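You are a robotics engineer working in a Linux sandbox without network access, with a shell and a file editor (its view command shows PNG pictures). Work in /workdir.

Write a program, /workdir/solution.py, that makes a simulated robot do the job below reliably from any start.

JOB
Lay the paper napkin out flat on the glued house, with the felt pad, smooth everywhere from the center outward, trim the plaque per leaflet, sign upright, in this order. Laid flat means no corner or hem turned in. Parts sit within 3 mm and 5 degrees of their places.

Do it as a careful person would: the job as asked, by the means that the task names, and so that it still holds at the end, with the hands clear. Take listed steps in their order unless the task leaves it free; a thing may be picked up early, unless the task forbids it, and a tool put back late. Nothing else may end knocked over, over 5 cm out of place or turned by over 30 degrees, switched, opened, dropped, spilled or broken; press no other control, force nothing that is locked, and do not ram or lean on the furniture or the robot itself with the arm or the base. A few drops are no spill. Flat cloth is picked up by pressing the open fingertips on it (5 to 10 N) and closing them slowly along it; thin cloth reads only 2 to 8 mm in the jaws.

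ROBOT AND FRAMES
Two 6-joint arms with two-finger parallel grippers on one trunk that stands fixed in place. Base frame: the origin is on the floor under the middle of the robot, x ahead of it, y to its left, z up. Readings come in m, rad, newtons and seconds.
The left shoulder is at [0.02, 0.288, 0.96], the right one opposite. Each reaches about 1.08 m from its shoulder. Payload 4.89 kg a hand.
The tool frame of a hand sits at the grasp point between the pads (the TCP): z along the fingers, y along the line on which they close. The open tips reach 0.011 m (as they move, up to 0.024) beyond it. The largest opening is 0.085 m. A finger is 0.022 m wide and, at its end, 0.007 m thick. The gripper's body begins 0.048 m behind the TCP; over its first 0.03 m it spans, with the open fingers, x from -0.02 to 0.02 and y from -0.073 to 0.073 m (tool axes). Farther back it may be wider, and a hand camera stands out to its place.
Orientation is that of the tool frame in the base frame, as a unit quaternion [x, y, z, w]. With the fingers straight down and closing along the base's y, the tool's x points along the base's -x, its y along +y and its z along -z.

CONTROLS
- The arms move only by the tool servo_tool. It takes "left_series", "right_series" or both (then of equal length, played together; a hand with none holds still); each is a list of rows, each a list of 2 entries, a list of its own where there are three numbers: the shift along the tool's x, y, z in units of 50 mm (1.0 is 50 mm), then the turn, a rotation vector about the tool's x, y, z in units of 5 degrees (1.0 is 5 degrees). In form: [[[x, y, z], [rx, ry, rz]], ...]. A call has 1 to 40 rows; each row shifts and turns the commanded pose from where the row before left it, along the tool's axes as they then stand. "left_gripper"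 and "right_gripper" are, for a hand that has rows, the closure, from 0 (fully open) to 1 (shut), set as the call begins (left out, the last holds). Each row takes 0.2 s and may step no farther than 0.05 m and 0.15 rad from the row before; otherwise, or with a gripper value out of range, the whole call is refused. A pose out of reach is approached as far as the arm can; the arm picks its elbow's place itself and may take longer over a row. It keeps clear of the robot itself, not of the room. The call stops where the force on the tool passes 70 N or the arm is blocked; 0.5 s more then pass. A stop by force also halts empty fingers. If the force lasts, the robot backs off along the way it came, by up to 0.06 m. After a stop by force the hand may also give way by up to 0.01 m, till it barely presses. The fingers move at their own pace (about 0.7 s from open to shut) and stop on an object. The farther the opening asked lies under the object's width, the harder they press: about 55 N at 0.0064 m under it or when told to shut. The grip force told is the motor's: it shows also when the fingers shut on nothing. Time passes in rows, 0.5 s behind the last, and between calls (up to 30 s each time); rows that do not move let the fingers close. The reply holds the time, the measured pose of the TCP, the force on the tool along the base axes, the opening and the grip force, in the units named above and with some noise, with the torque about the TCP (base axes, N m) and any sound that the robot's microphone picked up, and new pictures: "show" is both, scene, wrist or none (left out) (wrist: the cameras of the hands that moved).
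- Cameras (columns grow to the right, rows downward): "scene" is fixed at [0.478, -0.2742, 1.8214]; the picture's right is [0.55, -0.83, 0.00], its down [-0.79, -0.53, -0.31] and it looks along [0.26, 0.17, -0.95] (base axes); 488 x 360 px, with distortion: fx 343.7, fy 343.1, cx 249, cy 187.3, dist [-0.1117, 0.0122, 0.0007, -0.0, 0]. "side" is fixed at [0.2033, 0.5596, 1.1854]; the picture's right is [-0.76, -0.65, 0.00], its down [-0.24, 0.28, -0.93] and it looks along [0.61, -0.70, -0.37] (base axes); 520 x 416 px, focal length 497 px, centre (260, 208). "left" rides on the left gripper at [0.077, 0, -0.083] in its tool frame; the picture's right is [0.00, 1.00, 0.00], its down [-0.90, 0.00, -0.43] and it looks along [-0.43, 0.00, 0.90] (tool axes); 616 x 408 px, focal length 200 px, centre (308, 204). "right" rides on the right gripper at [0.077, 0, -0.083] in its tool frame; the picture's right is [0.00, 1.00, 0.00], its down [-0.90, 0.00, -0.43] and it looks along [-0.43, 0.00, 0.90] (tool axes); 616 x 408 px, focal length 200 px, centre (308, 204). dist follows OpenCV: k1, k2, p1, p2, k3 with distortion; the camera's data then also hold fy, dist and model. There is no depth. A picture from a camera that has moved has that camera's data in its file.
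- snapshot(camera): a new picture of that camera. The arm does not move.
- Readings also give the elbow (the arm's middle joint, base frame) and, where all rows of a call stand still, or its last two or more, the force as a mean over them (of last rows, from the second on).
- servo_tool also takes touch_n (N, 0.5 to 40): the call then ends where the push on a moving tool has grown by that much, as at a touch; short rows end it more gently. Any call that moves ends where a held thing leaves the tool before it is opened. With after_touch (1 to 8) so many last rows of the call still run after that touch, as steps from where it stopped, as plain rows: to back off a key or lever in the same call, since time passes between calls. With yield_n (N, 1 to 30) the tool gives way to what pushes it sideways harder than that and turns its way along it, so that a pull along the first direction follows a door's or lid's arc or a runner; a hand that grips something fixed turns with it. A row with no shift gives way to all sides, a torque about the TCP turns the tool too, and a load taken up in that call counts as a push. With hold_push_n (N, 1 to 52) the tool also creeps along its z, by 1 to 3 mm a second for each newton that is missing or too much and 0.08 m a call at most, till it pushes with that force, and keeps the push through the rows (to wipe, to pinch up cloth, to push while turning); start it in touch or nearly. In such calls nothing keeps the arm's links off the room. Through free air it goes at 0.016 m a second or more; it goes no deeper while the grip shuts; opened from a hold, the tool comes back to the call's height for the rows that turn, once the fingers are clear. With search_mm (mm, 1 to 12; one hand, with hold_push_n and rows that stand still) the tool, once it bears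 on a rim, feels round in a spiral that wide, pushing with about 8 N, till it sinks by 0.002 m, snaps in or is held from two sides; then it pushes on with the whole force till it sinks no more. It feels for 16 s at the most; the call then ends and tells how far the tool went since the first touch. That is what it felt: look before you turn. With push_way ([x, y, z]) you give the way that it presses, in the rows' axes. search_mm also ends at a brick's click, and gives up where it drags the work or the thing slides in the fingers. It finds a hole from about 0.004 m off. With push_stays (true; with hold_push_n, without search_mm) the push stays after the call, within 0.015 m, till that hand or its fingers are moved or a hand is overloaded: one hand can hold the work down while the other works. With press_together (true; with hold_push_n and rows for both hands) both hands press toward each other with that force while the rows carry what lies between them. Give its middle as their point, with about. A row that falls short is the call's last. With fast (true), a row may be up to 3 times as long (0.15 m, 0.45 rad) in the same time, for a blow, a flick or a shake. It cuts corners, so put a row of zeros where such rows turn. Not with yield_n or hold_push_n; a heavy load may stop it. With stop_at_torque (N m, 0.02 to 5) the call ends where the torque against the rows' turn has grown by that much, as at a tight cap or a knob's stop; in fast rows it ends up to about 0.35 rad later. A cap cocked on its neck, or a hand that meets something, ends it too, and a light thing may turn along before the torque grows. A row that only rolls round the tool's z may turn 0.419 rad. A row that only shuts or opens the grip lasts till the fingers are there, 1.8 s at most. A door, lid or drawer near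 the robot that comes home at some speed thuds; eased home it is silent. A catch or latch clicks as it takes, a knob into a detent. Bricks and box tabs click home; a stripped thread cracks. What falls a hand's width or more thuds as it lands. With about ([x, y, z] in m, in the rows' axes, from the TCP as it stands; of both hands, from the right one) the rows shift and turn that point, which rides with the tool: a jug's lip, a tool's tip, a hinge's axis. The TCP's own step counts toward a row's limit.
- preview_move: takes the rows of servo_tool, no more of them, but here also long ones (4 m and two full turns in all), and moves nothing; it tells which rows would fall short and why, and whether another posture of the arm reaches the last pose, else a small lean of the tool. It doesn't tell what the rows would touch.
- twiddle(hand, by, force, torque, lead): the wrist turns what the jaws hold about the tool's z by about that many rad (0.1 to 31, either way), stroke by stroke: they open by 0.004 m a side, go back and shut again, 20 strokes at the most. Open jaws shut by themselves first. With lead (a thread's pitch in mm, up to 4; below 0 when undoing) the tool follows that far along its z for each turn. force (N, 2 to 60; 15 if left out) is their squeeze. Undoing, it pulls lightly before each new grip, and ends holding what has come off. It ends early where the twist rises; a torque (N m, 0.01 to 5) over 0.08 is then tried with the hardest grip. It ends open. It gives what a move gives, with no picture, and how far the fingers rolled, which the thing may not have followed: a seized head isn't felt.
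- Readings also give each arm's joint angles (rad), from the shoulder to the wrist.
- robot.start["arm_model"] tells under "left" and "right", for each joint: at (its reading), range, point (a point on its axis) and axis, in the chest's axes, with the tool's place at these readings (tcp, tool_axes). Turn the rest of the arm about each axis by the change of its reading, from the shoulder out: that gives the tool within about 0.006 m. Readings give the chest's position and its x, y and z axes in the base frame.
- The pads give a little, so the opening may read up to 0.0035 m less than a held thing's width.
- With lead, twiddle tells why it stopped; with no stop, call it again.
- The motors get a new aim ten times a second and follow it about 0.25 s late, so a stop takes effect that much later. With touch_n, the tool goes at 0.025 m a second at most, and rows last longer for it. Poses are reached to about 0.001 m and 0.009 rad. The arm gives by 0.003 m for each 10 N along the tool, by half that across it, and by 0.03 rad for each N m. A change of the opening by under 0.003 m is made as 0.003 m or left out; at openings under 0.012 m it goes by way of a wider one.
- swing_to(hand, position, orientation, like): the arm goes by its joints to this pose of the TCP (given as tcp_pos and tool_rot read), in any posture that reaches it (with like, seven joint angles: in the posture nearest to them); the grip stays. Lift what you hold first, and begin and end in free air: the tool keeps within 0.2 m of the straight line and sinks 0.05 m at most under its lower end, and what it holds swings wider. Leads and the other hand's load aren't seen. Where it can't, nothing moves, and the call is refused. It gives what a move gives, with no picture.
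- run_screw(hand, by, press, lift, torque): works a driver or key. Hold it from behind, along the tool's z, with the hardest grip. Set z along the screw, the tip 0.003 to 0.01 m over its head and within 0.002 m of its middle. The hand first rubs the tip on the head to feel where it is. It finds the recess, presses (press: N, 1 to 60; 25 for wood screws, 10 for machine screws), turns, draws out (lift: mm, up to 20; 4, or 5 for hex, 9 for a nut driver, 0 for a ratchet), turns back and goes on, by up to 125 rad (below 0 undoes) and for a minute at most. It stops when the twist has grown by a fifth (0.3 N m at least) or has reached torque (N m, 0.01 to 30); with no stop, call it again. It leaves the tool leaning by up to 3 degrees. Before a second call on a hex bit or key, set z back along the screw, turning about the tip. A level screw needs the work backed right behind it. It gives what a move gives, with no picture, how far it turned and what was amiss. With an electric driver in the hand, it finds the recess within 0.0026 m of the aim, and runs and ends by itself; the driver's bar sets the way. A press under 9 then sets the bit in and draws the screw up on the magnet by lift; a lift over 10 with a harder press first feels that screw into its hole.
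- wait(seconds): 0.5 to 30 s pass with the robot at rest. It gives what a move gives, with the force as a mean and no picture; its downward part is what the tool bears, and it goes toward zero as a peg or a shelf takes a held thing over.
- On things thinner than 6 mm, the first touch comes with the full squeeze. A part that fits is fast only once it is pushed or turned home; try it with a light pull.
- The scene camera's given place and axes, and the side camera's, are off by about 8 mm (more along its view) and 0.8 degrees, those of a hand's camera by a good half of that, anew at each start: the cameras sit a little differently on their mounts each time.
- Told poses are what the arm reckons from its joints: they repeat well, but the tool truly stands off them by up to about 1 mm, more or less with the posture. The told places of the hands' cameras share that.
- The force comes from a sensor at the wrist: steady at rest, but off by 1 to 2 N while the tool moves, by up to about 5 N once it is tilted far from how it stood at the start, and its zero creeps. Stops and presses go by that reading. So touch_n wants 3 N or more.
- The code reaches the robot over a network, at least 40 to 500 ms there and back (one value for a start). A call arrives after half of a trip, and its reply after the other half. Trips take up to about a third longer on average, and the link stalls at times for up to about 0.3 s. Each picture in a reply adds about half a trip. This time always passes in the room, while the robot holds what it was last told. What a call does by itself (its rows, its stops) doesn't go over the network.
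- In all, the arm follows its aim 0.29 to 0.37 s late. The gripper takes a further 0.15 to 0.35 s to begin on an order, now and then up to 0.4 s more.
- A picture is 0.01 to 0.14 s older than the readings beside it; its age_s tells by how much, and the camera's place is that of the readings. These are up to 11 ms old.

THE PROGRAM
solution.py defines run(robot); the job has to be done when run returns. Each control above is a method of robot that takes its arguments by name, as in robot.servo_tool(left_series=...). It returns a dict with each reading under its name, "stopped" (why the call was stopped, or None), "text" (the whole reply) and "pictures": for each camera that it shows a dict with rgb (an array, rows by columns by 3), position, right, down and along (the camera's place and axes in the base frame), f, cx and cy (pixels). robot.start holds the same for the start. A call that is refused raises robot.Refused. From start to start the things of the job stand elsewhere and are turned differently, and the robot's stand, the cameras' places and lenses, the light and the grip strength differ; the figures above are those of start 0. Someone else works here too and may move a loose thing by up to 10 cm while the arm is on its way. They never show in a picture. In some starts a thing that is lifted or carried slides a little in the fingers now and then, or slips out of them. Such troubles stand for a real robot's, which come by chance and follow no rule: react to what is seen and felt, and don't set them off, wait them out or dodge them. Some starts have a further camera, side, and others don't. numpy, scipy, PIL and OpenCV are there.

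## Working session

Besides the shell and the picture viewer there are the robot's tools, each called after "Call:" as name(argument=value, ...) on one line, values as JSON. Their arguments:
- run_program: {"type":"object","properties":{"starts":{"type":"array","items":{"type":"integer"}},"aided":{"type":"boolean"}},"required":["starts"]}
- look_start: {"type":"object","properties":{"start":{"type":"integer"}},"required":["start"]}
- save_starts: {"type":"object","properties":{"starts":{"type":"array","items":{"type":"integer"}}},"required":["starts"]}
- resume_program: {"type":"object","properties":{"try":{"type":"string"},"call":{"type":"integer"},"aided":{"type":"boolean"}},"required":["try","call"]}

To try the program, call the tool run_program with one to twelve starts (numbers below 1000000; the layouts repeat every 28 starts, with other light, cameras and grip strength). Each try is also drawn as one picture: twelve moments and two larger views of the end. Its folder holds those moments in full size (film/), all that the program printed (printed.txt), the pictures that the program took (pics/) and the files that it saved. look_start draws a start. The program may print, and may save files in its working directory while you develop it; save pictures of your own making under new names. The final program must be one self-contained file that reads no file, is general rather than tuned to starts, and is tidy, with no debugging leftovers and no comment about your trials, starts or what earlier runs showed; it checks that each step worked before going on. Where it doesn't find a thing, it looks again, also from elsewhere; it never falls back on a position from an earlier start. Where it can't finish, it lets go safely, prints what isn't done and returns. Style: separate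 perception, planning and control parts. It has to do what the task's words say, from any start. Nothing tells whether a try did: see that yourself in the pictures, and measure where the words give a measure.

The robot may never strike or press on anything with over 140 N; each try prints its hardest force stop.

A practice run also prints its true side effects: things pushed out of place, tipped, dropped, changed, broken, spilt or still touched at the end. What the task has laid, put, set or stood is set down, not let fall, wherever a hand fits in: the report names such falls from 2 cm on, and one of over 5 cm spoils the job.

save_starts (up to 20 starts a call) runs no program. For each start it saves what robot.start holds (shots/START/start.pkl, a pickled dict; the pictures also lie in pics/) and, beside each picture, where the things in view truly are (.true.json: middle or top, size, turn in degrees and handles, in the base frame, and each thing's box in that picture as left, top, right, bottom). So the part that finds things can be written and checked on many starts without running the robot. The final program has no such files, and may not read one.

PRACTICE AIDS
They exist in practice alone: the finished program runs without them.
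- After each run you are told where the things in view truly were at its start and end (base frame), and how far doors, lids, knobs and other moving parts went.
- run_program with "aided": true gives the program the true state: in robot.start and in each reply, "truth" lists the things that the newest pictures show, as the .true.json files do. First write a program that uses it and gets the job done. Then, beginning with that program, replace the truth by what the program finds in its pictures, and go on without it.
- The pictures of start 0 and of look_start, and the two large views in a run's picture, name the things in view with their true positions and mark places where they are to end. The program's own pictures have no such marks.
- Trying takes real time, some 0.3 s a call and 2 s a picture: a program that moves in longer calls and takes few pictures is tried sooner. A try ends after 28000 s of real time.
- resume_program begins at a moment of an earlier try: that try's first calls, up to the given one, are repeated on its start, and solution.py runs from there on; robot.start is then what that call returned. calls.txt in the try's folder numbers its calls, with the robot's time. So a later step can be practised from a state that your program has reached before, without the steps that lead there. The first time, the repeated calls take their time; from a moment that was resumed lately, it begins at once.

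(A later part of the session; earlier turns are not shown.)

```bash
cd /workdir; ls; wc -l src/*; cat dev/mk.sh; cat dev/final.sh; cat src/h_paper.py
```

```text
dev
exp
final_1425.py
final_1632.py
final_1830.py
final_2135.py
final_2300.py
notes.txt
pics
runs
shots
solution.py
src
src_old_0255
src_old_0310
src_old_0700
src_old_0900
src_old_1000
src_old_1050
src_old_1320
src_old_1540
src_old_1700
src_old_2300
src_pinned_1830
start0
tools
v
   150 src/a_head.py
   192 src/b_kit.py
   594 src/c_see.py
    54 src/d_kin.py
   642 src/e_plan.py
   147 src/f_arm.py
   416 src/g_work.py
   268 src/h_paper.py
    95 src/i_trim.py
    20 src/j_run.py
  2578 total
#!/bin/bash
# mk.sh [MAIN] : development build
cd /workdir && cat src/[a-y]_*.py $1 dev/debug.py > solution.py && python3 -c "import solution" && echo built
#!/bin/bash
# final.sh : the self-contained build without the notes
cd /workdir && python3 - <<'P' && python3 -c "import solution" && ! grep -nE 'note\(|truth|peek|brief\(' solution.py && echo final built: $(wc -l < solution.py) lines
import glob,re
parts=[''.join(l for l in open(f) if not re.match(r'\s*note\(',l)).strip('\n') for f in sorted(glob.glob('src/[a-y]_*.py'))]
open('solution.py','w').write('\n\n\n'.join(parts)+'\n')
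P
PAT = 5.5  # N, on the pad as it pats
RUB = 4    # N, on the pad as it strokes
HOLD = 5   # N, on the fingers that hold the napkin meanwhile
SETBACK = (-0.5 * MM, 3.3 * MM)  # by which it draws back as it is let go and smoothed


class Paperer:
    """Lays the napkin on the house and smooths it."""

    def __init__(self, hands):
        self.hands, self.bench, self.planner = hands, hands.bench, hands.planner
        self.plan = Smoothing(self.bench, self.planner.kinematics)
        (self.napkin,), (self.pad,) = self.bench.things(NAPKIN), self.bench.things(PAD)
        self.print = None
        self.lies = np.eye(4)  # the napkin's pose on the house
        self.flat = False

    @property
    def centre(self):
        """Where the napkin's centre lies on the house."""
        return transform(self.lies, (*self.plan.CENTRE, 0))[:2]

    def lies_within(self, offset, turn):
        """Whether the napkin is flat, and its centre and its turn are that near to the house's."""
        return (self.flat and np.linalg.norm(self.centre - self.plan.CENTRE) < offset
                and abs(yaw_of(self.lies)) < turn)

    def inspect(self, side=None):
        """Measures how the napkin lies, twice if it looks creased; tells whether it is on the house."""
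        for height in (0.21, 0.24):
            plaque, view = self.hands.follow_plaque(side, height)
            top = raised(plaque, HOUSE_TOP)
            fit = self.print.find(view, top)
            self.napkin.pose, self.lies = fit.pose, inverse(top) @ fit.pose
            agreement, flaw = self.print.compare(view, fit.pose)
            self.flat = agreement > 0.45 and flaw < 0.76
            note("PRINT", "%.2f flaw %.2f" % (agreement, flaw), brief(self.lies))
            if self.flat:
                break
        return agreement > 0.38

    # ---- Laying

    def lay(self):
        """Lays the napkin, and lays it anew if it comes to lie creased or far askew.

        Pushing it into place would only pucker it, and each new pinch leaves a crease.
        """
        for _ in range(3):
            self.draw_in()
            side = self.hands.persist(self.spread)
            self.bench.loose.remove(self.napkin)
            if not self.inspect(side):
                self.bench.loose.append(self.napkin)
            elif self.lies_within(15 * MM, 15):
                self.draw_in()
                return
        raise Trouble("the napkin doesn't come to lie flat on the house")

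    def draw_in(self):
        """Draws the plaque a little nearer if upright hands don't reach all of the house."""
        for _ in range(3):
            shift = self.planner.plaque_shift()
            if shift is None:
                return
            side, touching = self.planner.pull(shift)
            arm, clear = self.hands.alone(side), -12 * MM * unit(shift)
            self.hands.travel(arm, raised(shifted(touching, clear), HOVER), opening=0.0)
            if not arm.feel_to(shifted(touching, clear), 4, 0.025):
                arm.feel_to(shifted(touching, shift), 25, 0.015)
                note("draw", shift / MM, feel(arm, shifted(touching, shift)))
                arm.move(shifted(arm.pose, clear / 2), 0.03)
            arm.rise(HOVER)
            self.hands.follow_plaque(side)

    def spread(self):
        """Lifts the napkin by its tip and draws it over the house. Gives the side that did it.

        Where the other hand has room, it checks how the napkin lies and holds it as it is let go.
        """
        grasp, (lifted, *way) = self.pick_up()
        arm, holder = self.hands.arms[grasp.side], self.hands.arms[other_hand(grasp.side)]
        arm.move(lifted, 0.1)
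        self.draw_on(arm, way)
        if self.plan.beyond_ridge(holder.side):
            self.release(arm)
        else:
            self.align(arm, holder, way)
            with self.pinned(holder, self.plan.hub(arm.side, self.plan.CENTRE)):
                self.release(arm)
        arm.rise(HOVER, 0.05)
        return arm.side

    def draw_on(self, arm, way):
        for pose in way[:-1]:
            arm.move(pose, 0.1 if pose is way[0] else 0.05)
        arm.move(way[-1], 0.05, within=0.7 * MM)

    def align(self, arm, holder, way):
        """Takes the napkin back off the house and draws it on anew as long as it lies askew."""
        for _ in range(3):
            self.stand_by(holder, self.plan.hub(arm.side, self.plan.CENTRE))
            top = self.bench.plaque[holder.side] @ upright(*SETBACK, HOUSE_TOP)
            fit = self.print.find(holder.look(), top, below=-15 * MM)
            self.lies, self.flat = inverse(top) @ fit.pose, fit.support > 0.4
            note("HELD", "%.2f" % fit.support, brief(self.lies), napkin_truth())
            if self.lies_within(2 * MM, 2) or not self.lies_within(20 * MM, 20):
                return
            self.hands.park(holder.side)
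            for pose in way[-2::-1]:
                arm.move(pose, 0.05)
            correction = inverse(way[-1]) @ top @ inverse(fit.pose) @ way[-1]
            way = [pose @ correction for pose in way]
            self.draw_on(arm, way)

    def release(self, arm):
        """Opens the pinch while it presses on the house, which draws the fold out again."""
        arm.feel_to(raised(arm.pose, -18 * MM), 3)
        arm.press(4, 0.6)
        arm.grasp = None
        for opening in (GATHER / 2, GATHER):
            arm.press(4, 0.6, opening=opening)

    def stand_by(self, holder, hub):
        """Brings a hand to where it can lay its fingertips on the napkin from. Gives that pose."""
        pose, opening = self.plan.holding(holder.side, hub)
        off = raised(backed(pose, STANDOFF), HOVER)
        self.hands.travel(holder, off, opening, 0.15)
        return off

    @contextmanager
    def pinned(self, holder, hub):
        """The fingertips of a hand hold the napkin down meanwhile."""
        off = self.stand_by(holder, hub)
        try:
            self.hands.lay_fingers(holder, *self.plan.holding(holder.side, hub), HOLD, push_stays=True)
            yield
        finally:
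            holder.rise(8 * MM, 0.02)
            holder.move(off, 0.05)

    def pick_up(self):
        """Pinches the napkin, wherever it lies. Gives the grasp and the way onto the house."""
        for _ in range(5):
            on_table = self.napkin in self.bench.loose
            if on_table:
                view = self.hands.locate(self.napkin, "left")
                self.print = self.print or Print(view, self.napkin.pose)
                if angle_between(self.napkin.pose, self.bench.plaque["left"]) > 20:
                    self.swivel()
                    continue
            grasp, way = self.planner.pinch(self.napkin)
            if self.pinch(self.hands.alone(grasp.side), grasp, on_table):
                if not on_table:
                    self.bench.loose.append(self.napkin)
                return grasp, way
        raise Trouble("the napkin could not be picked up")

    def swivel(self):
        """Turns the napkin where it lies, for it would curl if it were turned while it hangs."""
        side, poses = self.planner.swivel(self.napkin)
        arm = self.hands.alone(side)
        self.hands.travel(arm, raised(poses[0], HOVER), SWIVEL, 0.15)
        if self.hands.still_there(arm, self.napkin):
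            self.hands.slide(arm, poses, SWIVEL, 3)
            self.napkin.pose = poses[-1] @ inverse(poses[0]) @ self.napkin.pose

    def pinch(self, arm, grasp, on_table):
        """Gathers a fold of the napkin between the fingertips; tells whether they have it."""
        self.hands.travel(arm, raised(self.napkin.pose @ grasp.tool, 45 * MM), GATHER, 0.15)
        for height in (9 * MM, 6 * MM):
            if on_table and not self.hands.still_there(arm, self.napkin):
                arm.rise(HOVER)
                return False
            arm.move(raised(self.napkin.pose @ grasp.tool, height), 0.05, within=0.7 * MM)
        arm.feel_to(raised(self.napkin.pose @ grasp.tool, -10 * MM), 3)
        arm.press(5, 1.2)
        for opening in (GATHER * 2 / 3, GATHER / 3, 0):
            arm.press(5, 0.6, opening=opening)
        arm.grasp = grasp
        note("pinch", arm.side, arm.opening, feel(arm, self.napkin.pose @ grasp.tool))
        if not arm.holds:
            self.hands.let_go(arm, grasp)
        return arm.grasp is not None

    # ---- Smoothing

    def smooth(self):
        """Pats the napkin down, rubs each half from the centre outward, and puts the pad back."""
        for side in HANDS:
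            dabs, strokes = self.plan.dabs(side), self.plan.strokes(side, self.centre)
            self.hands.persist(self.smooth_half, side, dabs, strokes)
            self.hands.persist(self.put_pad_down, side)
            if not self.inspect(other_hand(side)):
                raise Trouble("the napkin has come off the house")

    def smooth_half(self, side, dabs, strokes):
        """One hand's turn with the pad. What is done is struck off the two lists."""
        arm = self.hands.fetch(self.pad, self.plan.aims(side))
        self.hands.hover(arm, partial(self.hand_at, arm, self.plan.CENTRE))
        self.pat(arm, dabs)
        self.rub(arm, strokes)
        note("half", peek(1))

    def put_pad_down(self, side):
        """The left hand leaves the pad where the right one can take it; that one puts it back."""
        if side == "right":
            aims = [Aim(self.pad.origin)]
            self.hands.set_down(self.hands.fetch(self.pad, aims), aims)
        elif self.hands.arms[side].grasp:
            self.hands.put_aside(self.hands.arms[side], self.plan.aims("right"))

    def hand_at(self, arm, spot):
        """The pose of the hand when the pad in it rests on a spot of the house."""
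        pad = self.plan.pad_at(arm.side, spot)
        return nearest_turned([pad @ turn @ arm.grasp.tool for turn in PAD.turns],
                              pose_of(rotation=hand_down(0)))

    def touch_down(self, arm, pose, hop, force):
        """Comes down on the napkin from a little above, and makes sure that the pad isn't wedged."""
        arm.move(raised(pose, hop), 0.1)
        arm.move(raised(pose, 3 * MM), 0.05)
        arm.press(force, 1.4)
        if not arm.holds_lightly:
            arm.grasp.light = False
            arm.rise(hop)
            raise Slipped("the felt pad has jammed in the fingers")

    def pat(self, arm, spots):
        """Presses on each spot. The pad hops high, for the napkin curls up round the first ones."""
        while spots:
            self.touch_down(arm, self.hand_at(arm, spots[0]), 30 * MM, PAT)
            note("dab", spots[0] / MM, feel(arm, self.hand_at(arm, spots[0])), arm.squeeze, peek(len(spots) % 5 == 1))
            spots.pop(0)
            arm.rise(30 * MM)

    def rub(self, arm, ends):
        """Strokes from the centre to each end while the other hand keeps the napkin from sliding.

        The pad in turn keeps it down as that hand leaves, for it may cling to the fingers.
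        """
        holder, outward = self.hands.arms[other_hand(arm.side)], self.plan.toward(arm.side)
        hub = self.plan.hub(arm.side, self.centre)
        aside = raised(self.hand_at(arm, self.centre + 70 * MM * outward), HOVER)
        arm.move(aside, 0.1)
        with self.pinned(holder, hub):
            while ends:
                self.stroke(arm, hub, ends[0])
                note("stroke", ends[0] / MM, peek(len(ends) % 2))
                ends.pop(0)
            self.touch_down(arm, self.hand_at(arm, hub + 5 * MM * outward), 15 * MM, PAT)
        arm.rise(20 * MM)
        arm.move(aside, 0.1)
        self.hands.park(holder.side)

    def stroke(self, arm, start, end):
        for _ in range(3):
            self.touch_down(arm, self.hand_at(arm, start), 15 * MM, RUB)
            goal = shifted(arm.pose, (self.hand_at(arm, end) - arm.pose)[:3, 3] * (1 - UP))
            arm.press_along(RUB, arm.rows_to(goal, 0.022))
            short = distance(arm.pose, goal)
            note("   ", feel(arm, goal), arm.squeeze)
            arm.rise(15 * MM)
            if short < 8 * MM:
                return
        raise Trouble("a stroke of the pad doesn't get to the rim")
```

```bash
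cd /workdir; cat src/e_plan.py; cat src/j_run.py; cat dev/run_paper.py; ls dev
```

```text
@dataclass(eq=False)
class Thing:
    """A loose thing, where it was last seen, and where it was first picked up."""
    shape: Shape
    pose: np.ndarray
    origin: np.ndarray = None
    upset: bool = False  # it has fallen, and may lie in any way
    support: float = 1   # of the fit by which it was last measured
    misses: int = 0      # how often the fingers have been stopped on their way down beside it
    tried: list = field(default_factory=list)    # poses of a hand that have done no good
    doubted: list = field(default_factory=list)  # poses in which it failed to show from close by

    @property
    def rest(self):
        """The one of its shape's rests that it lies nearest to."""
        return max(self.shape.rests, key=lambda rest: rest[2, :3] @ self.pose[2, :3])

    @property
    def toppled(self):
        return tilt_of(self.rest) > 45

    @property
    def bottom(self):
        return transform(self.pose, self.shape.corners)[:, 2].min()

    @property
    def among_pegs(self):
        return abs(self.bottom - TABLE - BOARD_TOP) < 10 * MM

    def has_tried(self, tool):
        return any(distance(tool, old) < 8 * MM and angle_between(tool, old) < 12 for old in self.tried)

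    @contextmanager
    def supposed(self, pose):
        """Plans as if it had another pose."""
        true_pose, self.pose = self.pose, pose
        yield
        self.pose = true_pose


@dataclass
class Bench:
    """What is known to be on the table."""
    plaque: dict          # its pose, as each hand has measured it
    loose: list
    worktop: Area
    clutter: np.ndarray   # points on top of other things
    inland: np.ndarray    # points of the table well away from its edges and from those things
    fitted: list = field(default_factory=list)  # the places that are filled
    drawn: np.ndarray = field(default_factory=lambda: np.zeros(2))  # how far the plaque has gone

    @property
    def assembly(self):
        """The plaque and what has been put on it, as (shape, place on the plaque)."""
        return [(BOARD, np.eye(4)), (HOUSE, np.eye(4)), *((place.shape, place.pose) for place in self.fitted)]

    def move_plaque(self, side, pose):
        """Takes over a hand's new measurement of the plaque for both hands."""
        self.drawn = self.drawn + (pose - self.plaque[side])[:2, 3]
        motion = pose @ inverse(self.plaque[side])
        self.plaque = {hand: motion @ old for hand, old in self.plaque.items()}

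    def things(self, shape):
        return [thing for thing in self.loose if thing.shape is shape]

    def solids(self, side="left", but=None):
        """The plaque's pieces and then the loose things, as (shape, pose)."""
        return ([(shape, self.plaque[side] @ place) for shape, place in self.assembly]
                + [(thing.shape, thing.pose) for thing in self.loose if thing is not but])

    def above(self, thing):
        """The solids that reach higher than a thing's bottom, and so may hide some of it."""
        return [(shape, pose) for shape, pose in self.solids(but=thing)
                if transform(pose, shape.corners)[:, 2].max() > thing.bottom + 5 * MM]

    def tops(self, side="left", but=None):
        """Points on top of the solids and of the free pegs."""
        pegs = [transform(self.plaque[side] @ place.pose, at_height(HOLES[place.shape], PEG_HEIGHT))
                for place in PLACES if place not in self.fitted]
        return np.vstack([*(shape.upper_side(pose) for shape, pose in self.solids(side, but)),
                          *(peg + step for peg in pegs for step in at_height(rosette((2.5,), 4), 0))])

    def floor_at(self, point):
        """The height of the table, the board or the house, whichever is uppermost at a point."""
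        spot = transform(inverse(self.plaque["left"]), [point])[:, :2]
        return TABLE + max(shape.height * (outline_distance(shape.outline, spot)[0] < 0)
                           for shape in (BOARD, HOUSE))


LEANS = (0, -8, 8, -16, 16, -24, 24, -32, -40)
AWKWARD = 3.5       # the cost of a grasp from which a stopover is thought of
TIGHT = 8           # and from which the thing is first slid to more room
FEW, MANY = 3, 40   # spots on the table that are tried at first, and if those don't do
ABOVE_PEGS = 10     # mm, the height of fingertips that clear the pegs
HOVER = 40 * MM
RELEASE = 7 * MM    # by which the fingers open to let go
PASSING = 120 * MM  # the height at which a thing goes from hand to hand
STANDOFF = 90 * MM  # from which a hand comes to it there
MAX_DRAW = 43 * MM  # the plaque is moved no farther than this
SWIVEL = 50 * MM  # the opening of the fingers that turn the napkin on the table
GATHER = 19 * MM  # the width of napkin that a pinch gathers
TWIST = 9.5       # by which the napkin turns as it is gathered
UNTWIST = 6       # and by which it turns back if it is let go without being held
HANG = 190 * MM   # the height at which it hangs clear of the house
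# The pinch's way: along, above. It comes down behind the house, whose edge sweeps a drooping corner back.
DRAG = polygon((-145, 152), (-138, 118), (-114, 108), (-29, 18), (-4, 8))
PARKED = {"left": pose_of((0.48, 0.50, 1.10), hand_down(0)),
          "right": pose_of((0.48, -0.44, 1.10), hand_down(0))}


def gaps(boxes, pose, points, within=30 * MM):
    """How far the points that are near lie outside boxes given in the axes of a pose."""
    local = transform(inverse(pose), points)
    low, high = boxes[:, 0].min(0) - within, boxes[:, 1].max(0) + within
    local = local[((local > low) & (local < high)).all(1)]
    outside = np.maximum(boxes[:, None, 0] - local, local - boxes[:, None, 1])
    apart = np.linalg.norm(np.maximum(outside, 0), axis=2) + np.minimum(outside.max(2), 0)
    return np.append(apart.min(0), within)


def on_fingertips(spot, yaw, lean, opening):
    """The pose of a hand whose fingertips stand on a spot, on their lower edge if it leans."""
    axes = hand_down(yaw, lean)
    return pose_of(spot - axes @ [11 * MM * np.sign(lean), 0, tip_reach(opening)], axes)


def camera_at(position, yaw, lean):
    """The pose of a hand that puts its camera in a position."""
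    axes = hand_down(yaw, lean)
    return pose_of(np.array(position) - axes @ CAMERA, axes)


def viewpoint(arm, target, height, yaw=0.0, lean=0.0):
    """A pose in an arm's reach, leaning about as asked, from which its camera looks on a point."""
    for change in sorted(range(-40, 45, 5), key=abs):
        ahead = turned(np.radians(yaw) * UP)[:, 0] * np.tan(np.radians(lean + change + 8))
        pose = camera_at(target + height * (UP - ahead), yaw, lean + change)
        if arm.reaches(pose):
            return pose
    return None


@dataclass(eq=False)
class Grasp:
    """A hand's hold on a thing."""
    side: str
    thing: Thing
    grip: Grip
    tool: np.ndarray   # the tool's pose in the thing's axes
    width: float       # of the fingers as they hold it
    opening: float     # and as they come and go
    cost: float = 0.0
    up: np.ndarray = field(default_factory=UP.copy)  # in the thing's axes
    light: bool = False  # the pad is held loosely and borne on at its rim, so that the felt lies flat

    def over(self, pose, height):
        """The pose of the hand on its way down to the thing in a pose."""
        return pose @ pose_of(height * self.up) @ self.tool

    def turn_over(self):
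        """Takes note that the thing's top and bottom were mistaken for each other."""
        turn = self.thing.shape.overturned
        self.tool, self.up = turn @ self.tool, turn[:3, :3] @ self.up


@dataclass
class Aim:
    """Somewhere to bring a thing."""
    pose: np.ndarray
    hands: tuple = HANDS
    cost: float = 0.0
    light: bool = False  # whether it takes a light grasp

    def admits(self, grasp):
        return grasp.side in self.hands and (grasp.light or not self.light)


def aims_at(shape, pose, **options):
    return [Aim(pose @ turn, **options) for turn in shape.turns]


def grasps_of(thing, side, rest=np.eye(4)):
    """The ways in which a hand may take a thing in a rest. Upright ones that see well cost least."""
    shape = thing.shape
    if abs(tilt_of(rest) - 90) > 45:
        flips, frames = (0, 180) if shape.symmetry % 2 else (0,), [rest @ turn for turn in shape.turns]
        ways = list(itertools.product(GRIPS[shape], flips, LEANS, frames))
        if shape is PAD and tilt_of(rest) < 45:
            ways += [(RIM_GRIP, 0, 0, frame) for frame in frames]
    else:
        length = np.ptp(transform(rest, shape.corners)[:, 0]) / MM
        grips = [Grip(share * length, shape.base / MM / 2, 0, shape.height / MM, 3)
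                 for share in (-0.3, -0.15, 0, 0.15, 0.3)]
        ways = list(itertools.product(grips, (0, 180), LEANS, [inverse(rest)]))
    if thing.among_pegs:
        ways += [(replace(grip, tips=ABOVE_PEGS, cost=grip.cost + 2), *way) for grip, *way in ways
                 if grip.tips < ABOVE_PEGS and grip is not RIM_GRIP]
    for grip, flip, lean, frame in ways:
        width = grip.width * MM
        tool = on_fingertips(grip.tips * MM * UP, grip.yaw + flip, lean, width)
        middle = transform(tool, (tip_reach(width) - 8 * MM) * UP)
        tool = frame @ shifted(tool, (np.array([grip.x, grip.y, 0]) * MM - middle) * (1 - UP))
        spot = abs(transform(inverse(tool), shape.sides))
        if ((spot[:, 0] < 13 * MM) & (spot[:, 1] > width / 2 + 2.5 * MM)).any():
            continue
        cost = grip.cost + (lean / 20) ** 2 + (lean > 0) * lean / 25 + abs(lean) / 40
        for play, extra in ((20 * MM, 0.0), (11 * MM, 0.5)):
            yield Grasp(side, thing, grip, tool, width, min(width + play, 84 * MM), cost + extra,
                        frame[:3, 2], light=grip is RIM_GRIP)


@lru_cache(maxsize=None)
def hand_skin(opening):
    return np.vstack([box_points(box, 9 * MM) for box in hand_boxes(opening)])


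def hands_apart(first, second):
    """Whether two hands on one thing keep clear of each other, also as they come and go."""
    if distance(backed(first.tool, 0.1), backed(second.tool, 0.1)) < 0.14:
        return False
    boxes, skin = hand_boxes(second.opening), hand_skin(first.width + RELEASE)
    poses = (inverse(backed(first.tool, a * MM)) @ backed(second.tool, b * MM)
             for a, b in ((0, 0), (0, 20), (20, 0), (0, 45), (45, 0)))
    return all(gaps(boxes, pose, skin, 6 * MM).min() > 5 * MM for pose in poses)


class Planner:
    """Chooses grasps, stopovers and routes that are in reach and keep the hands clear."""

    def __init__(self, bench, kinematics):
        self.bench, self.kinematics, self.clutter = bench, kinematics, cKDTree(bench.clutter)

    def wrist_is_clear(self, side, tool):
        return self.clutter.query(self.kinematics[side].joints(tool))[0].min() > 65 * MM

    def strain(self, grasp, pose, tops):
        """The cost of holding the thing in a pose and of coming down to it; a tight way costs much."""
        arm, boxes, tool = self.kinematics[grasp.side], hand_boxes(grasp.opening), pose @ grasp.tool
        if not arm.reaches(raised(tool, HOVER), 1 * MM) or not self.wrist_is_clear(grasp.side, tool):
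            return np.inf
        if (level_distance(tool, PARKED[other_hand(grasp.side)]) < 0.22
                or transform(tool, hand_skin(grasp.opening))[:, 2].min() < TABLE - 3 * MM):
            return np.inf
        tips = transform(tool, np.array([[-11 * MM, 0, 0], [11 * MM, 0, 0]]) + tip_reach(grasp.width) * UP)
        tops = tops[tops[:, 2] > tips[:, 2].min() - 1.5 * MM]
        crowding = 0.0
        for height in (0, 12 * MM, 25 * MM):
            known, other = (gaps(boxes, grasp.over(pose, height), points)
                            for points in (tops, self.bench.clutter))
            if known.min() < -1 * MM:
                return np.inf
            crowding = max(crowding, (ramp(known, 8 * MM, 0) ** 2).sum() / 12 + 8 * (known.min() < 1.5 * MM)
                           + (ramp(other, 12 * MM, 0) ** 2).sum() / 4)
        stretched = not grasp.light and arm.spare_reach(raised(tool, HOVER)) < 9 * MM
        return (crowding + 8 * stretched + 12 * grasp.thing.has_tried(tool)
                + np.interp(abs(arm.roll(tool)), [0, 150, 170], [0, 0.1, 1.1]))

    def best_aim(self, grasp, aims, tops=None):
        """The cost and the aim that suit a grasp best."""
        tops = self.bench.tops(grasp.side, grasp.thing) if tops is None else tops
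        options = [(aim.cost + self.strain(grasp, aim.pose, tops), aim) for aim in aims if aim.admits(grasp)]
        return min(options, key=lambda option: option[0], default=(np.inf, None))

    def transfer(self, thing, aims, limit=np.inf):
        """The cost of the cheapest way to an aim in one grasp, and that grasp if there is one."""
        best = (limit, None)
        for side in sorted({side for aim in aims for side in aim.hands}):
            tops = self.bench.tops(side, thing)
            for grasp in sorted(grasps_of(thing, side), key=lambda grasp: grasp.cost):
                if grasp.cost >= best[0] or not any(aim.admits(grasp) for aim in aims):
                    continue
                cost = grasp.cost + self.strain(grasp, thing.pose, tops)
                if cost < best[0]:
                    cost += self.best_aim(grasp, aims, tops)[0]
                if cost < best[0]:
                    best = (cost, grasp)
        return best

    def free_spots(self, thing, count=FEW):
        """Roomy spots on the table that are near to both arms but not to its front edge, the best first."""
        spots = self.bench.inland[::7]
        taken = cKDTree(np.vstack([self.bench.tops(but=thing), self.bench.clutter])[:, :2])
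        room = taken.query(spots)[0] - thing.shape.radius
        remoteness = np.max([np.linalg.norm(spots - arm.shoulder[:2], axis=1)
                             for arm in self.kinematics.values()], axis=0)
        costs = (3 * ramp(room, 35 * MM, 0) + 9 * (room < 8 * MM) + np.where(room < 3 * MM, np.inf, 0)
                 + 10 * np.maximum(remoteness - 0.85, 0) + 3 * ramp(remoteness, 0.86, 0.89)
                 + ramp(spots[:, 0] - self.bench.worktop.low[0], 0.14, 0.06))
        for _ in range(count):
            if costs.min() < np.inf:
                spot = spots[costs.argmin()]
                yield spot
                costs[np.linalg.norm(spots - spot, axis=1) < (0.08 if count == FEW else 0.04)] = np.inf

    def resting_places(self, thing, count=FEW, rest=np.eye(4)):
        """Aims on free parts of the table, turned in every way."""
        return [Aim(upright(*spot, TABLE, yaw) @ rest, cost=0.04 * rank)
                for rank, spot in enumerate(self.free_spots(thing, count)) for yaw in range(0, 360, 45)]

    def stopovers(self, thing, aims, places):
        """The first of some places on the table from which the thing can be brought on to one of the aims."""
        found = []
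        for place in places:
            with thing.supposed(place.pose):
                cost, grasp = self.transfer(thing, aims, limit=12.0)
< truncated lines 307-415 >
                   for pose in poses):
                return side, poses
        return None, None

    def route(self, side, start, goal, opening, grasp=None):
        """Poses that lead up, across and down, no higher than is needed to keep clear."""
        arm = self.kinematics[side]
        points = np.vstack([self.bench.tops(side, grasp and grasp.thing), self.bench.clutter])
        bodies = [(hand_boxes(opening), np.eye(4))]
        if grasp:
            corners = grasp.thing.shape.corners
            load = np.array([[corners.min(0) * (1 - UP), corners.max(0) + 0.1 * UP]])
            bodies.append((load, inverse(grasp.tool)))
        count = int(distance(start, goal) / 0.012 + abs(arm.roll(goal) - arm.roll(start)) / 8) + 2
        best = (-np.inf, [goal])
        for height in min(start[2, 3], goal[2, 3]) + np.arange(0, 0.2, 0.015):
            up, over = (raised(end, max(height - end[2, 3], 0)) for end in (start, goal))
            if min(arm.spare_reach(up), arm.spare_reach(over)) < -4 * MM:
                break
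            gap = min(gaps(boxes, arm.between(up, over, share) @ place, points).min()
                      for share in np.linspace(0, 1, count) for boxes, place in bodies)
            if gap > best[0] + 1 * MM:
                best = (gap, [up, over, goal])
            if gap > 12 * MM:
                break
        return best[1]

    def way_in(self, place):
        """A pose on the plaque just beside a place that keeps a part off its neighbours as it comes down."""
        rims = np.vstack([transform(pose, other.top) for other, pose in self.bench.assembly[1:]])
        rims = transform(inverse(place.pose), rims)[:, :2]
        rims = rims[outline_distance(place.shape.outline, rims) < 12 * MM]

        def room(shift):
            apart = outline_distance(place.shape.outline, rims - shift @ place.pose[:2, :2])
            return np.append(apart, 7 * MM).min() - 0.2 * np.linalg.norm(shift)
        return upright(*max(Area.around(np.zeros(2), 4 * MM, 2 * MM).spots, key=room)) @ place.pose

    def pressing(self, side, place, hand):
        """The pose of a hand, turned about as it is, with its shut fingertips amid a part's pegs."""
        pose = self.bench.plaque[side] @ place.pose
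        spot = transform(pose, (0, 15 * MM * (place.shape is CHIMNEY), place.shape.height))
        for lean in range(0, 30, 2):
            axes = leaning(spot - self.kinematics[side].shoulder, lean) @ hand[:3, :3]
            tip = np.array([-11 * MM * np.clip(20 * axes[2, 0], -1, 1), 0, tip_reach(0)])
            tool = pose_of(spot - axes @ tip, axes)
            if self.kinematics[side].reaches(raised(tool, 15 * MM), 4 * MM):
                break
        return tool

    def plaque_shift(self):
        """The least shift of the plaque that lets upright hands smooth all of the house, or None."""
        plan = Smoothing(self.bench, self.kinematics)
        shifts = Area((-0.06, -0.06), (0, 0.06), 2 * MM).spots
        lengths, spare = np.linalg.norm(shifts, axis=1), np.inf
        for side, arm in self.kinematics.items():
            for spot in (plan.CENTRE, *plan.rim(side)):
                out = (plan.pad_at(side, spot)[:3, 3] - arm.shoulder)[:2]
                nearer = np.linalg.norm(out) - np.linalg.norm(out + shifts, axis=1)
                spare = np.minimum(spare, plan.spare_reach(side, spot) + nearer)
        others = np.vstack([self.bench.clutter, *(transform(thing.pose, thing.shape.top)
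                                                  for thing in self.bench.loose)])
        rim = transform(self.bench.plaque["left"], along_outline(BOARD.outline, 3 * MM) @ np.eye(2, 3))
        room = cKDTree(others[:, :2]).query(rim[:, :2] + shifts[:, None], distance_upper_bound=0.03)[0].min(1)
        stay = lengths.argmin()
        costs = lengths + 20 * np.maximum(6 * MM - spare, 0) + 0.4 * np.maximum(22 * MM - room, 0)
        barred = ((room < min(9 * MM, room[stay]))
                  | (np.linalg.norm(shifts + self.bench.drawn, axis=1) > MAX_DRAW))
        best = np.where(barred, np.inf, costs).argmin()
        if spare[stay] > 1 * MM or barred[best] or spare[best] < spare[stay] + 3 * MM:
            return None
        return np.append(shifts[best], 0)

    def pull(self, shift):
        """A hand, and its pose where its shut fingers meet the far side of the house for a shift."""
        away, boxes = -unit(shift), hand_boxes(0)
        for lean, side in itertools.product(range(0, 44, 4), HANDS):
            plaque = self.bench.plaque[side]
            house = transform(plaque, HOUSE.top)
            pose = on_fingertips(plaque[:3, 3] + (BOARD_TOP + PEG_HEIGHT + 3 * MM) * UP,
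                                 heading(away), lean, 0)
            while gaps(boxes, pose, house).min() < 0:
                pose = shifted(pose, away * MM)
            if self.kinematics[side].reaches(shifted(pose, 12 * MM * away + HOVER * UP), 4 * MM):
                return side, pose
        raise Trouble("the plaque is out of reach")

    def swivel(self, napkin):
        """A hand, and its poses that slide the napkin to where there is room and turn it as the house is."""
        for _, way in sorted(self.turning_ways(napkin), key=lambda option: option[0]):
            for side, yaw in itertools.product(HANDS, (90, -90, 0, 180)):
                arm = self.kinematics[side]
                poses = [pose @ on_fingertips(np.zeros(3), yaw, 0, SWIVEL) for pose in way]
                if (all(arm.reaches(raised(pose, HOVER)) for pose in poses)
                        and abs(np.diff([arm.roll(pose) for pose in poses])).max() < 100):
                    note("swivel", side, yaw, [(pose - way[0])[:2, 3] / MM for pose in way[1:3]], "cost %.0f" % (_ / MM))
                    return side, poses
        raise Trouble("the napkin is out of reach")

    def turning_ways(self, napkin):
        """Ways for the napkin's centre, two slides and a turn each, with their costs."""
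        start = napkin.pose @ upright(*Smoothing.CENTRE)
        turn = yaw_of(inverse(start) @ self.bench.plaque["left"])
        rim = at_height(along_outline(GABLE, 12 * MM) - Smoothing.CENTRE, 0)
        others = cKDTree(np.vstack([self.bench.tops(but=napkin), self.bench.clutter])[:, :2])
        inland = cKDTree(self.bench.inland)

        def brushing(steps):
            points = np.vstack([transform(start @ upright(x, y, 0, yaw), rim) for x, y, yaw in steps])[:, :2]
            room = others.query(points, distance_upper_bound=0.02)[0]
            return 0.02 * (ramp(np.minimum(room, 0.06 - inland.query(points)[0]), 11 * MM, 0) ** 2).sum()

        for x, y in Area.around(np.zeros(2), 132 * MM, 12 * MM).spots:
            end = np.array([x, y, 0])
            slides = [(np.linalg.norm([via, end - via], axis=1).sum()
                       + brushing([*np.linspace(0, via, 7)[1:], *np.linspace(via, end, 7)[1:]]), via)
                      for via in (end * (1, 0, 0), end * (0, 1, 0), end / 2)]
            cost, via = min(slides, key=lambda slide: slide[0])
            for angle in (turn, turn - 360 * np.sign(turn)):
                steps = np.linspace(end, (x, y, angle), 25)
                yield (cost + brushing(steps) + 0.4 * MM * abs(angle),
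                       [start @ upright(x, y, 0, yaw) for x, y, yaw in ((0, 0, 0), via, *steps[::6])])

    def pinch(self, napkin):
        """The grasp for the napkin, and the poses of the hand that draw it onto the house."""
        tips, options, plan = tip_reach(GATHER) * UP, [], Smoothing(self.bench, self.kinematics)
        for side, skew, lean in itertools.product(HANDS, (0, -8, 8, 180), range(-24, 25, 2)):
            tool = upright(0, PINCH.y * MM) @ pose_of(tips, hand_down(PINCH.yaw + skew))
            single = plan.beyond_ridge(other_hand(side))
            axes = hand_down(PINCH.yaw + skew - TWIST + UNTWIST * single, lean)
            hand = pose_of(11 * MM * abs(axes[2, 0]) * UP - axes @ tips, axes)
            way = [self.bench.plaque[side] @ upright(3.5 * MM, (PINCH.y - 1) * MM + y, HOUSE_TOP + z) @ hand
                   for y, z in DRAG]
            arm = self.kinematics[side]
            if (arm.reaches(napkin.pose @ tool, 6 * MM) and arm.reaches(way[-1], 6 * MM)
                    and arm.reaches(way[0], -np.inf)):
                cost = abs(lean) + (side == "right") + 20 * bool(skew) + 30 * single
                options.append((Grasp(side, napkin, PINCH, tool, PINCH.width * MM, GATHER, cost), way))
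        if not options:
            raise Trouble("the napkin or the house is out of reach")
        grasp, way = min(options, key=lambda option: option[0].cost)
        lifted = raised(napkin.pose @ grasp.tool, TABLE + HANG - napkin.pose[2, 3])
        return grasp, [self.within_reach(grasp.side, pose, tips) for pose in (lifted, *way)]

    def within_reach(self, side, pose, pivot):
        """The pose, leaning away from the shoulder about a point of the tool as far as need be."""
        arm, pivot = self.kinematics[side], transform(pose, pivot)
        for lean in range(40):
            swing = leaning(pivot - arm.shoulder, lean)
            leant = pose_of(pivot - swing @ pivot, swing) @ pose
            if arm.spare_reach(leant) > 6 * MM:
                break
        return leant


class Smoothing:
    """Where the pad goes on the house. Each hand rubs the half on its side while the other holds."""
    CENTRE = np.array([0, -12]) * MM
    RIM = mirrored((43, -71), (43, 18), (0, 66))  # as far as the middle of the pad goes
    APART = 43 * MM  # the least distance from there to the fingertips of the holder
    # How far the pad's middle keeps to its side. The right hand's holder has to stand farther in,
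    # for the border of the half that has been rubbed is drawn in and would hook onto its fingers.
    ASIDE = {"left": 8 * MM, "right": 15 * MM}

    def __init__(self, bench, kinematics):
        self.bench, self.kinematics = bench, kinematics
        self.yaw = 90 * round(-yaw_of(bench.plaque["left"]) / 90)

    def toward(self, side):
        """The direction on the house that points to the side of a hand."""
        return upright(yaw=self.yaw)[:2, 1] * (1 if side == "left" else -1)

    def beyond_ridge(self, side):
        """Whether the ridge of the house points to the side of a hand."""
        return self.toward(side)[1] > 0.5

    def pad_at(self, side, spot):
        return self.bench.plaque[side] @ upright(*spot, HOUSE_TOP + NAPKIN.height, self.yaw)

    def spare_reach(self, side, spot):
        tool = on_fingertips(RIM_GRIP.tips * MM * UP, RIM_GRIP.yaw, 0, RIM_GRIP.width * MM)
        return self.kinematics[side].spare_reach(self.pad_at(side, spot) @ tool)

    def hand_for(self, spot):
        """The left hand goes first, and takes all spots that it reaches."""
        left, right = (self.spare_reach(hand, spot) for hand in HANDS)
        return "left" if left > min(1 * MM, right) else "right"

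    def dabs(self, side):
        """A hand's spots in rings round the centre that pat the napkin down, the innermost first."""
        ends = along_outline(self.RIM, 50 * MM) - self.CENTRE
        spots = self.CENTRE + sorted([0 * ends[0], *0.5 * ends, *0.92 * ends], key=np.linalg.norm)
        return [self.in_reach(side, spot) for spot in spots if self.hand_for(spot) == side]

    def rim(self, side):
        """A hand's share of the rim, the spots that lie straight away from the holder first."""
        outward, ends = self.toward(side), []
        for end in along_outline(self.RIM, 30 * MM):
            aside = (end - self.CENTRE) @ outward
            if aside > 10 * MM or (aside >= -10 * MM and self.hand_for(end) == side):
                ends.append(end)
        return sorted(ends, key=lambda end: -unit(end - self.CENTRE) @ outward)

    def hub(self, side, centre):
        """Where a hand's strokes begin, with the pad over the napkin's centre."""
        return centre + self.ASIDE[side] * self.toward(side)

    def strokes(self, side, centre):
        """The ends of a hand's strokes. None comes nearer to the holder than where they begin."""
        hub, outward = self.hub(side, centre), self.toward(side)
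        return [self.in_reach(side, end + max((hub - end) @ outward, 0) * outward, hub)
                for end in self.rim(side)]

    def in_reach(self, side, spot, hub=CENTRE):
        """The spot, or the first on the way from it to the hub that a hand reaches."""
        way = np.linspace(spot, hub, 60)
        return next((spot for spot in way if self.spare_reach(side, spot) > 1 * MM), hub)

    def aims(self, side):
        return aims_at(PAD, self.pad_at(side, self.CENTRE), hands=(side,), light=True)

    def holding(self, side, hub):
        """The pose and the opening of a hand that lies low on its side, its fingertips on the napkin."""
        outward = self.toward(side)
        along, opening = ((0, -8 * MM), 56 * MM) if abs(outward[0]) > 0.5 else ((0, 0), 44 * MM)
        spot = np.append(hub + along + self.APART * outward, HOUSE_TOP)
        return self.bench.plaque[side] @ on_fingertips(spot, heading(outward), -62, opening), opening
def run(robot):
    """Does the steps of the job in their order, and tells which are left if one of them fails."""
    hands = Hands(robot)
    left = ["laying the napkin", "smoothing it", *(f"fitting the {place.shape.name}" for place in PLACES)]
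    try:
        hands.survey()
        paperer, trimmer = Paperer(hands), Trimmer(hands)
        steps = [paperer.lay, paperer.smooth, *(partial(trimmer.fill, place) for place in PLACES)]
        for step in steps:
            step()
            left.pop(0)
    except Trouble as trouble:
        print(f"Stopped: {trouble}. Not done: {', '.join(left)}.")
        note("TROUBLE", trouble)
    else:
        if paperer.lies_within(10 * MM, 10):
            print("The napkin is laid and smoothed, and the plaque is trimmed.")
        else:
            print("The plaque is trimmed. Not done: the napkin doesn't look quite flat and in its place.")
    hands.withdraw()
def run(robot):
    hands=Hands(robot); hands.survey(); p=Paperer(hands)
    try: p.lay(); p.smooth()
    except Trouble as t: note('TROUBLE',t)
collect.py
crop.py
data.py
debug.py
ed.py
endnap.py
ends.py
final.sh
ins.py
lib.py
m103.py
mk.sh
mkt.sh
mkx.sh
model.py
n.sh
nap.py
run_paper.py
run_parts.py
sf.py
sh2.py
show.py
side.py
sp.py
sq.py
st.py
starts.py
t1.py
t10.py
t11.py
t12.py
t13.py
t14.py
t2.py
t20.py
t21.py
t22.py
t23.py
t24.py
t25.py
t26.py
t27.py
t3.py
t30.py
t31.py
t32.py
t33.py
t34.py
t35.py
t36.py
t37.py
t38.py
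t39.py
t4.py
t40.py
t41.py
t42.py
t43.py
t44.py
t45.py
t46.py
t47.py
t48.py
t49.py
t5.py
t50.py
t51.py
t52.py
t6.py
t7.py
t8.py
t9.py
t_col.py
t_kin.py
tl.sh
x_1.py
x_10.py
x_11.py
x_2.py
x_3.py
x_4.py
x_5.py
x_6.py
x_7.py
x_8.py
x_9.py
x_base.py
x_dab.py
x_dab2.py
x_drag.py
x_grip.py
x_lay.py
x_pad.py
x_path.py
x_relay.py
x_rub.py
x_seat.py
x_set.py
x_spread.py
x_tilt.py
x_true.py
x_util.py
z.py
zoom.py
```

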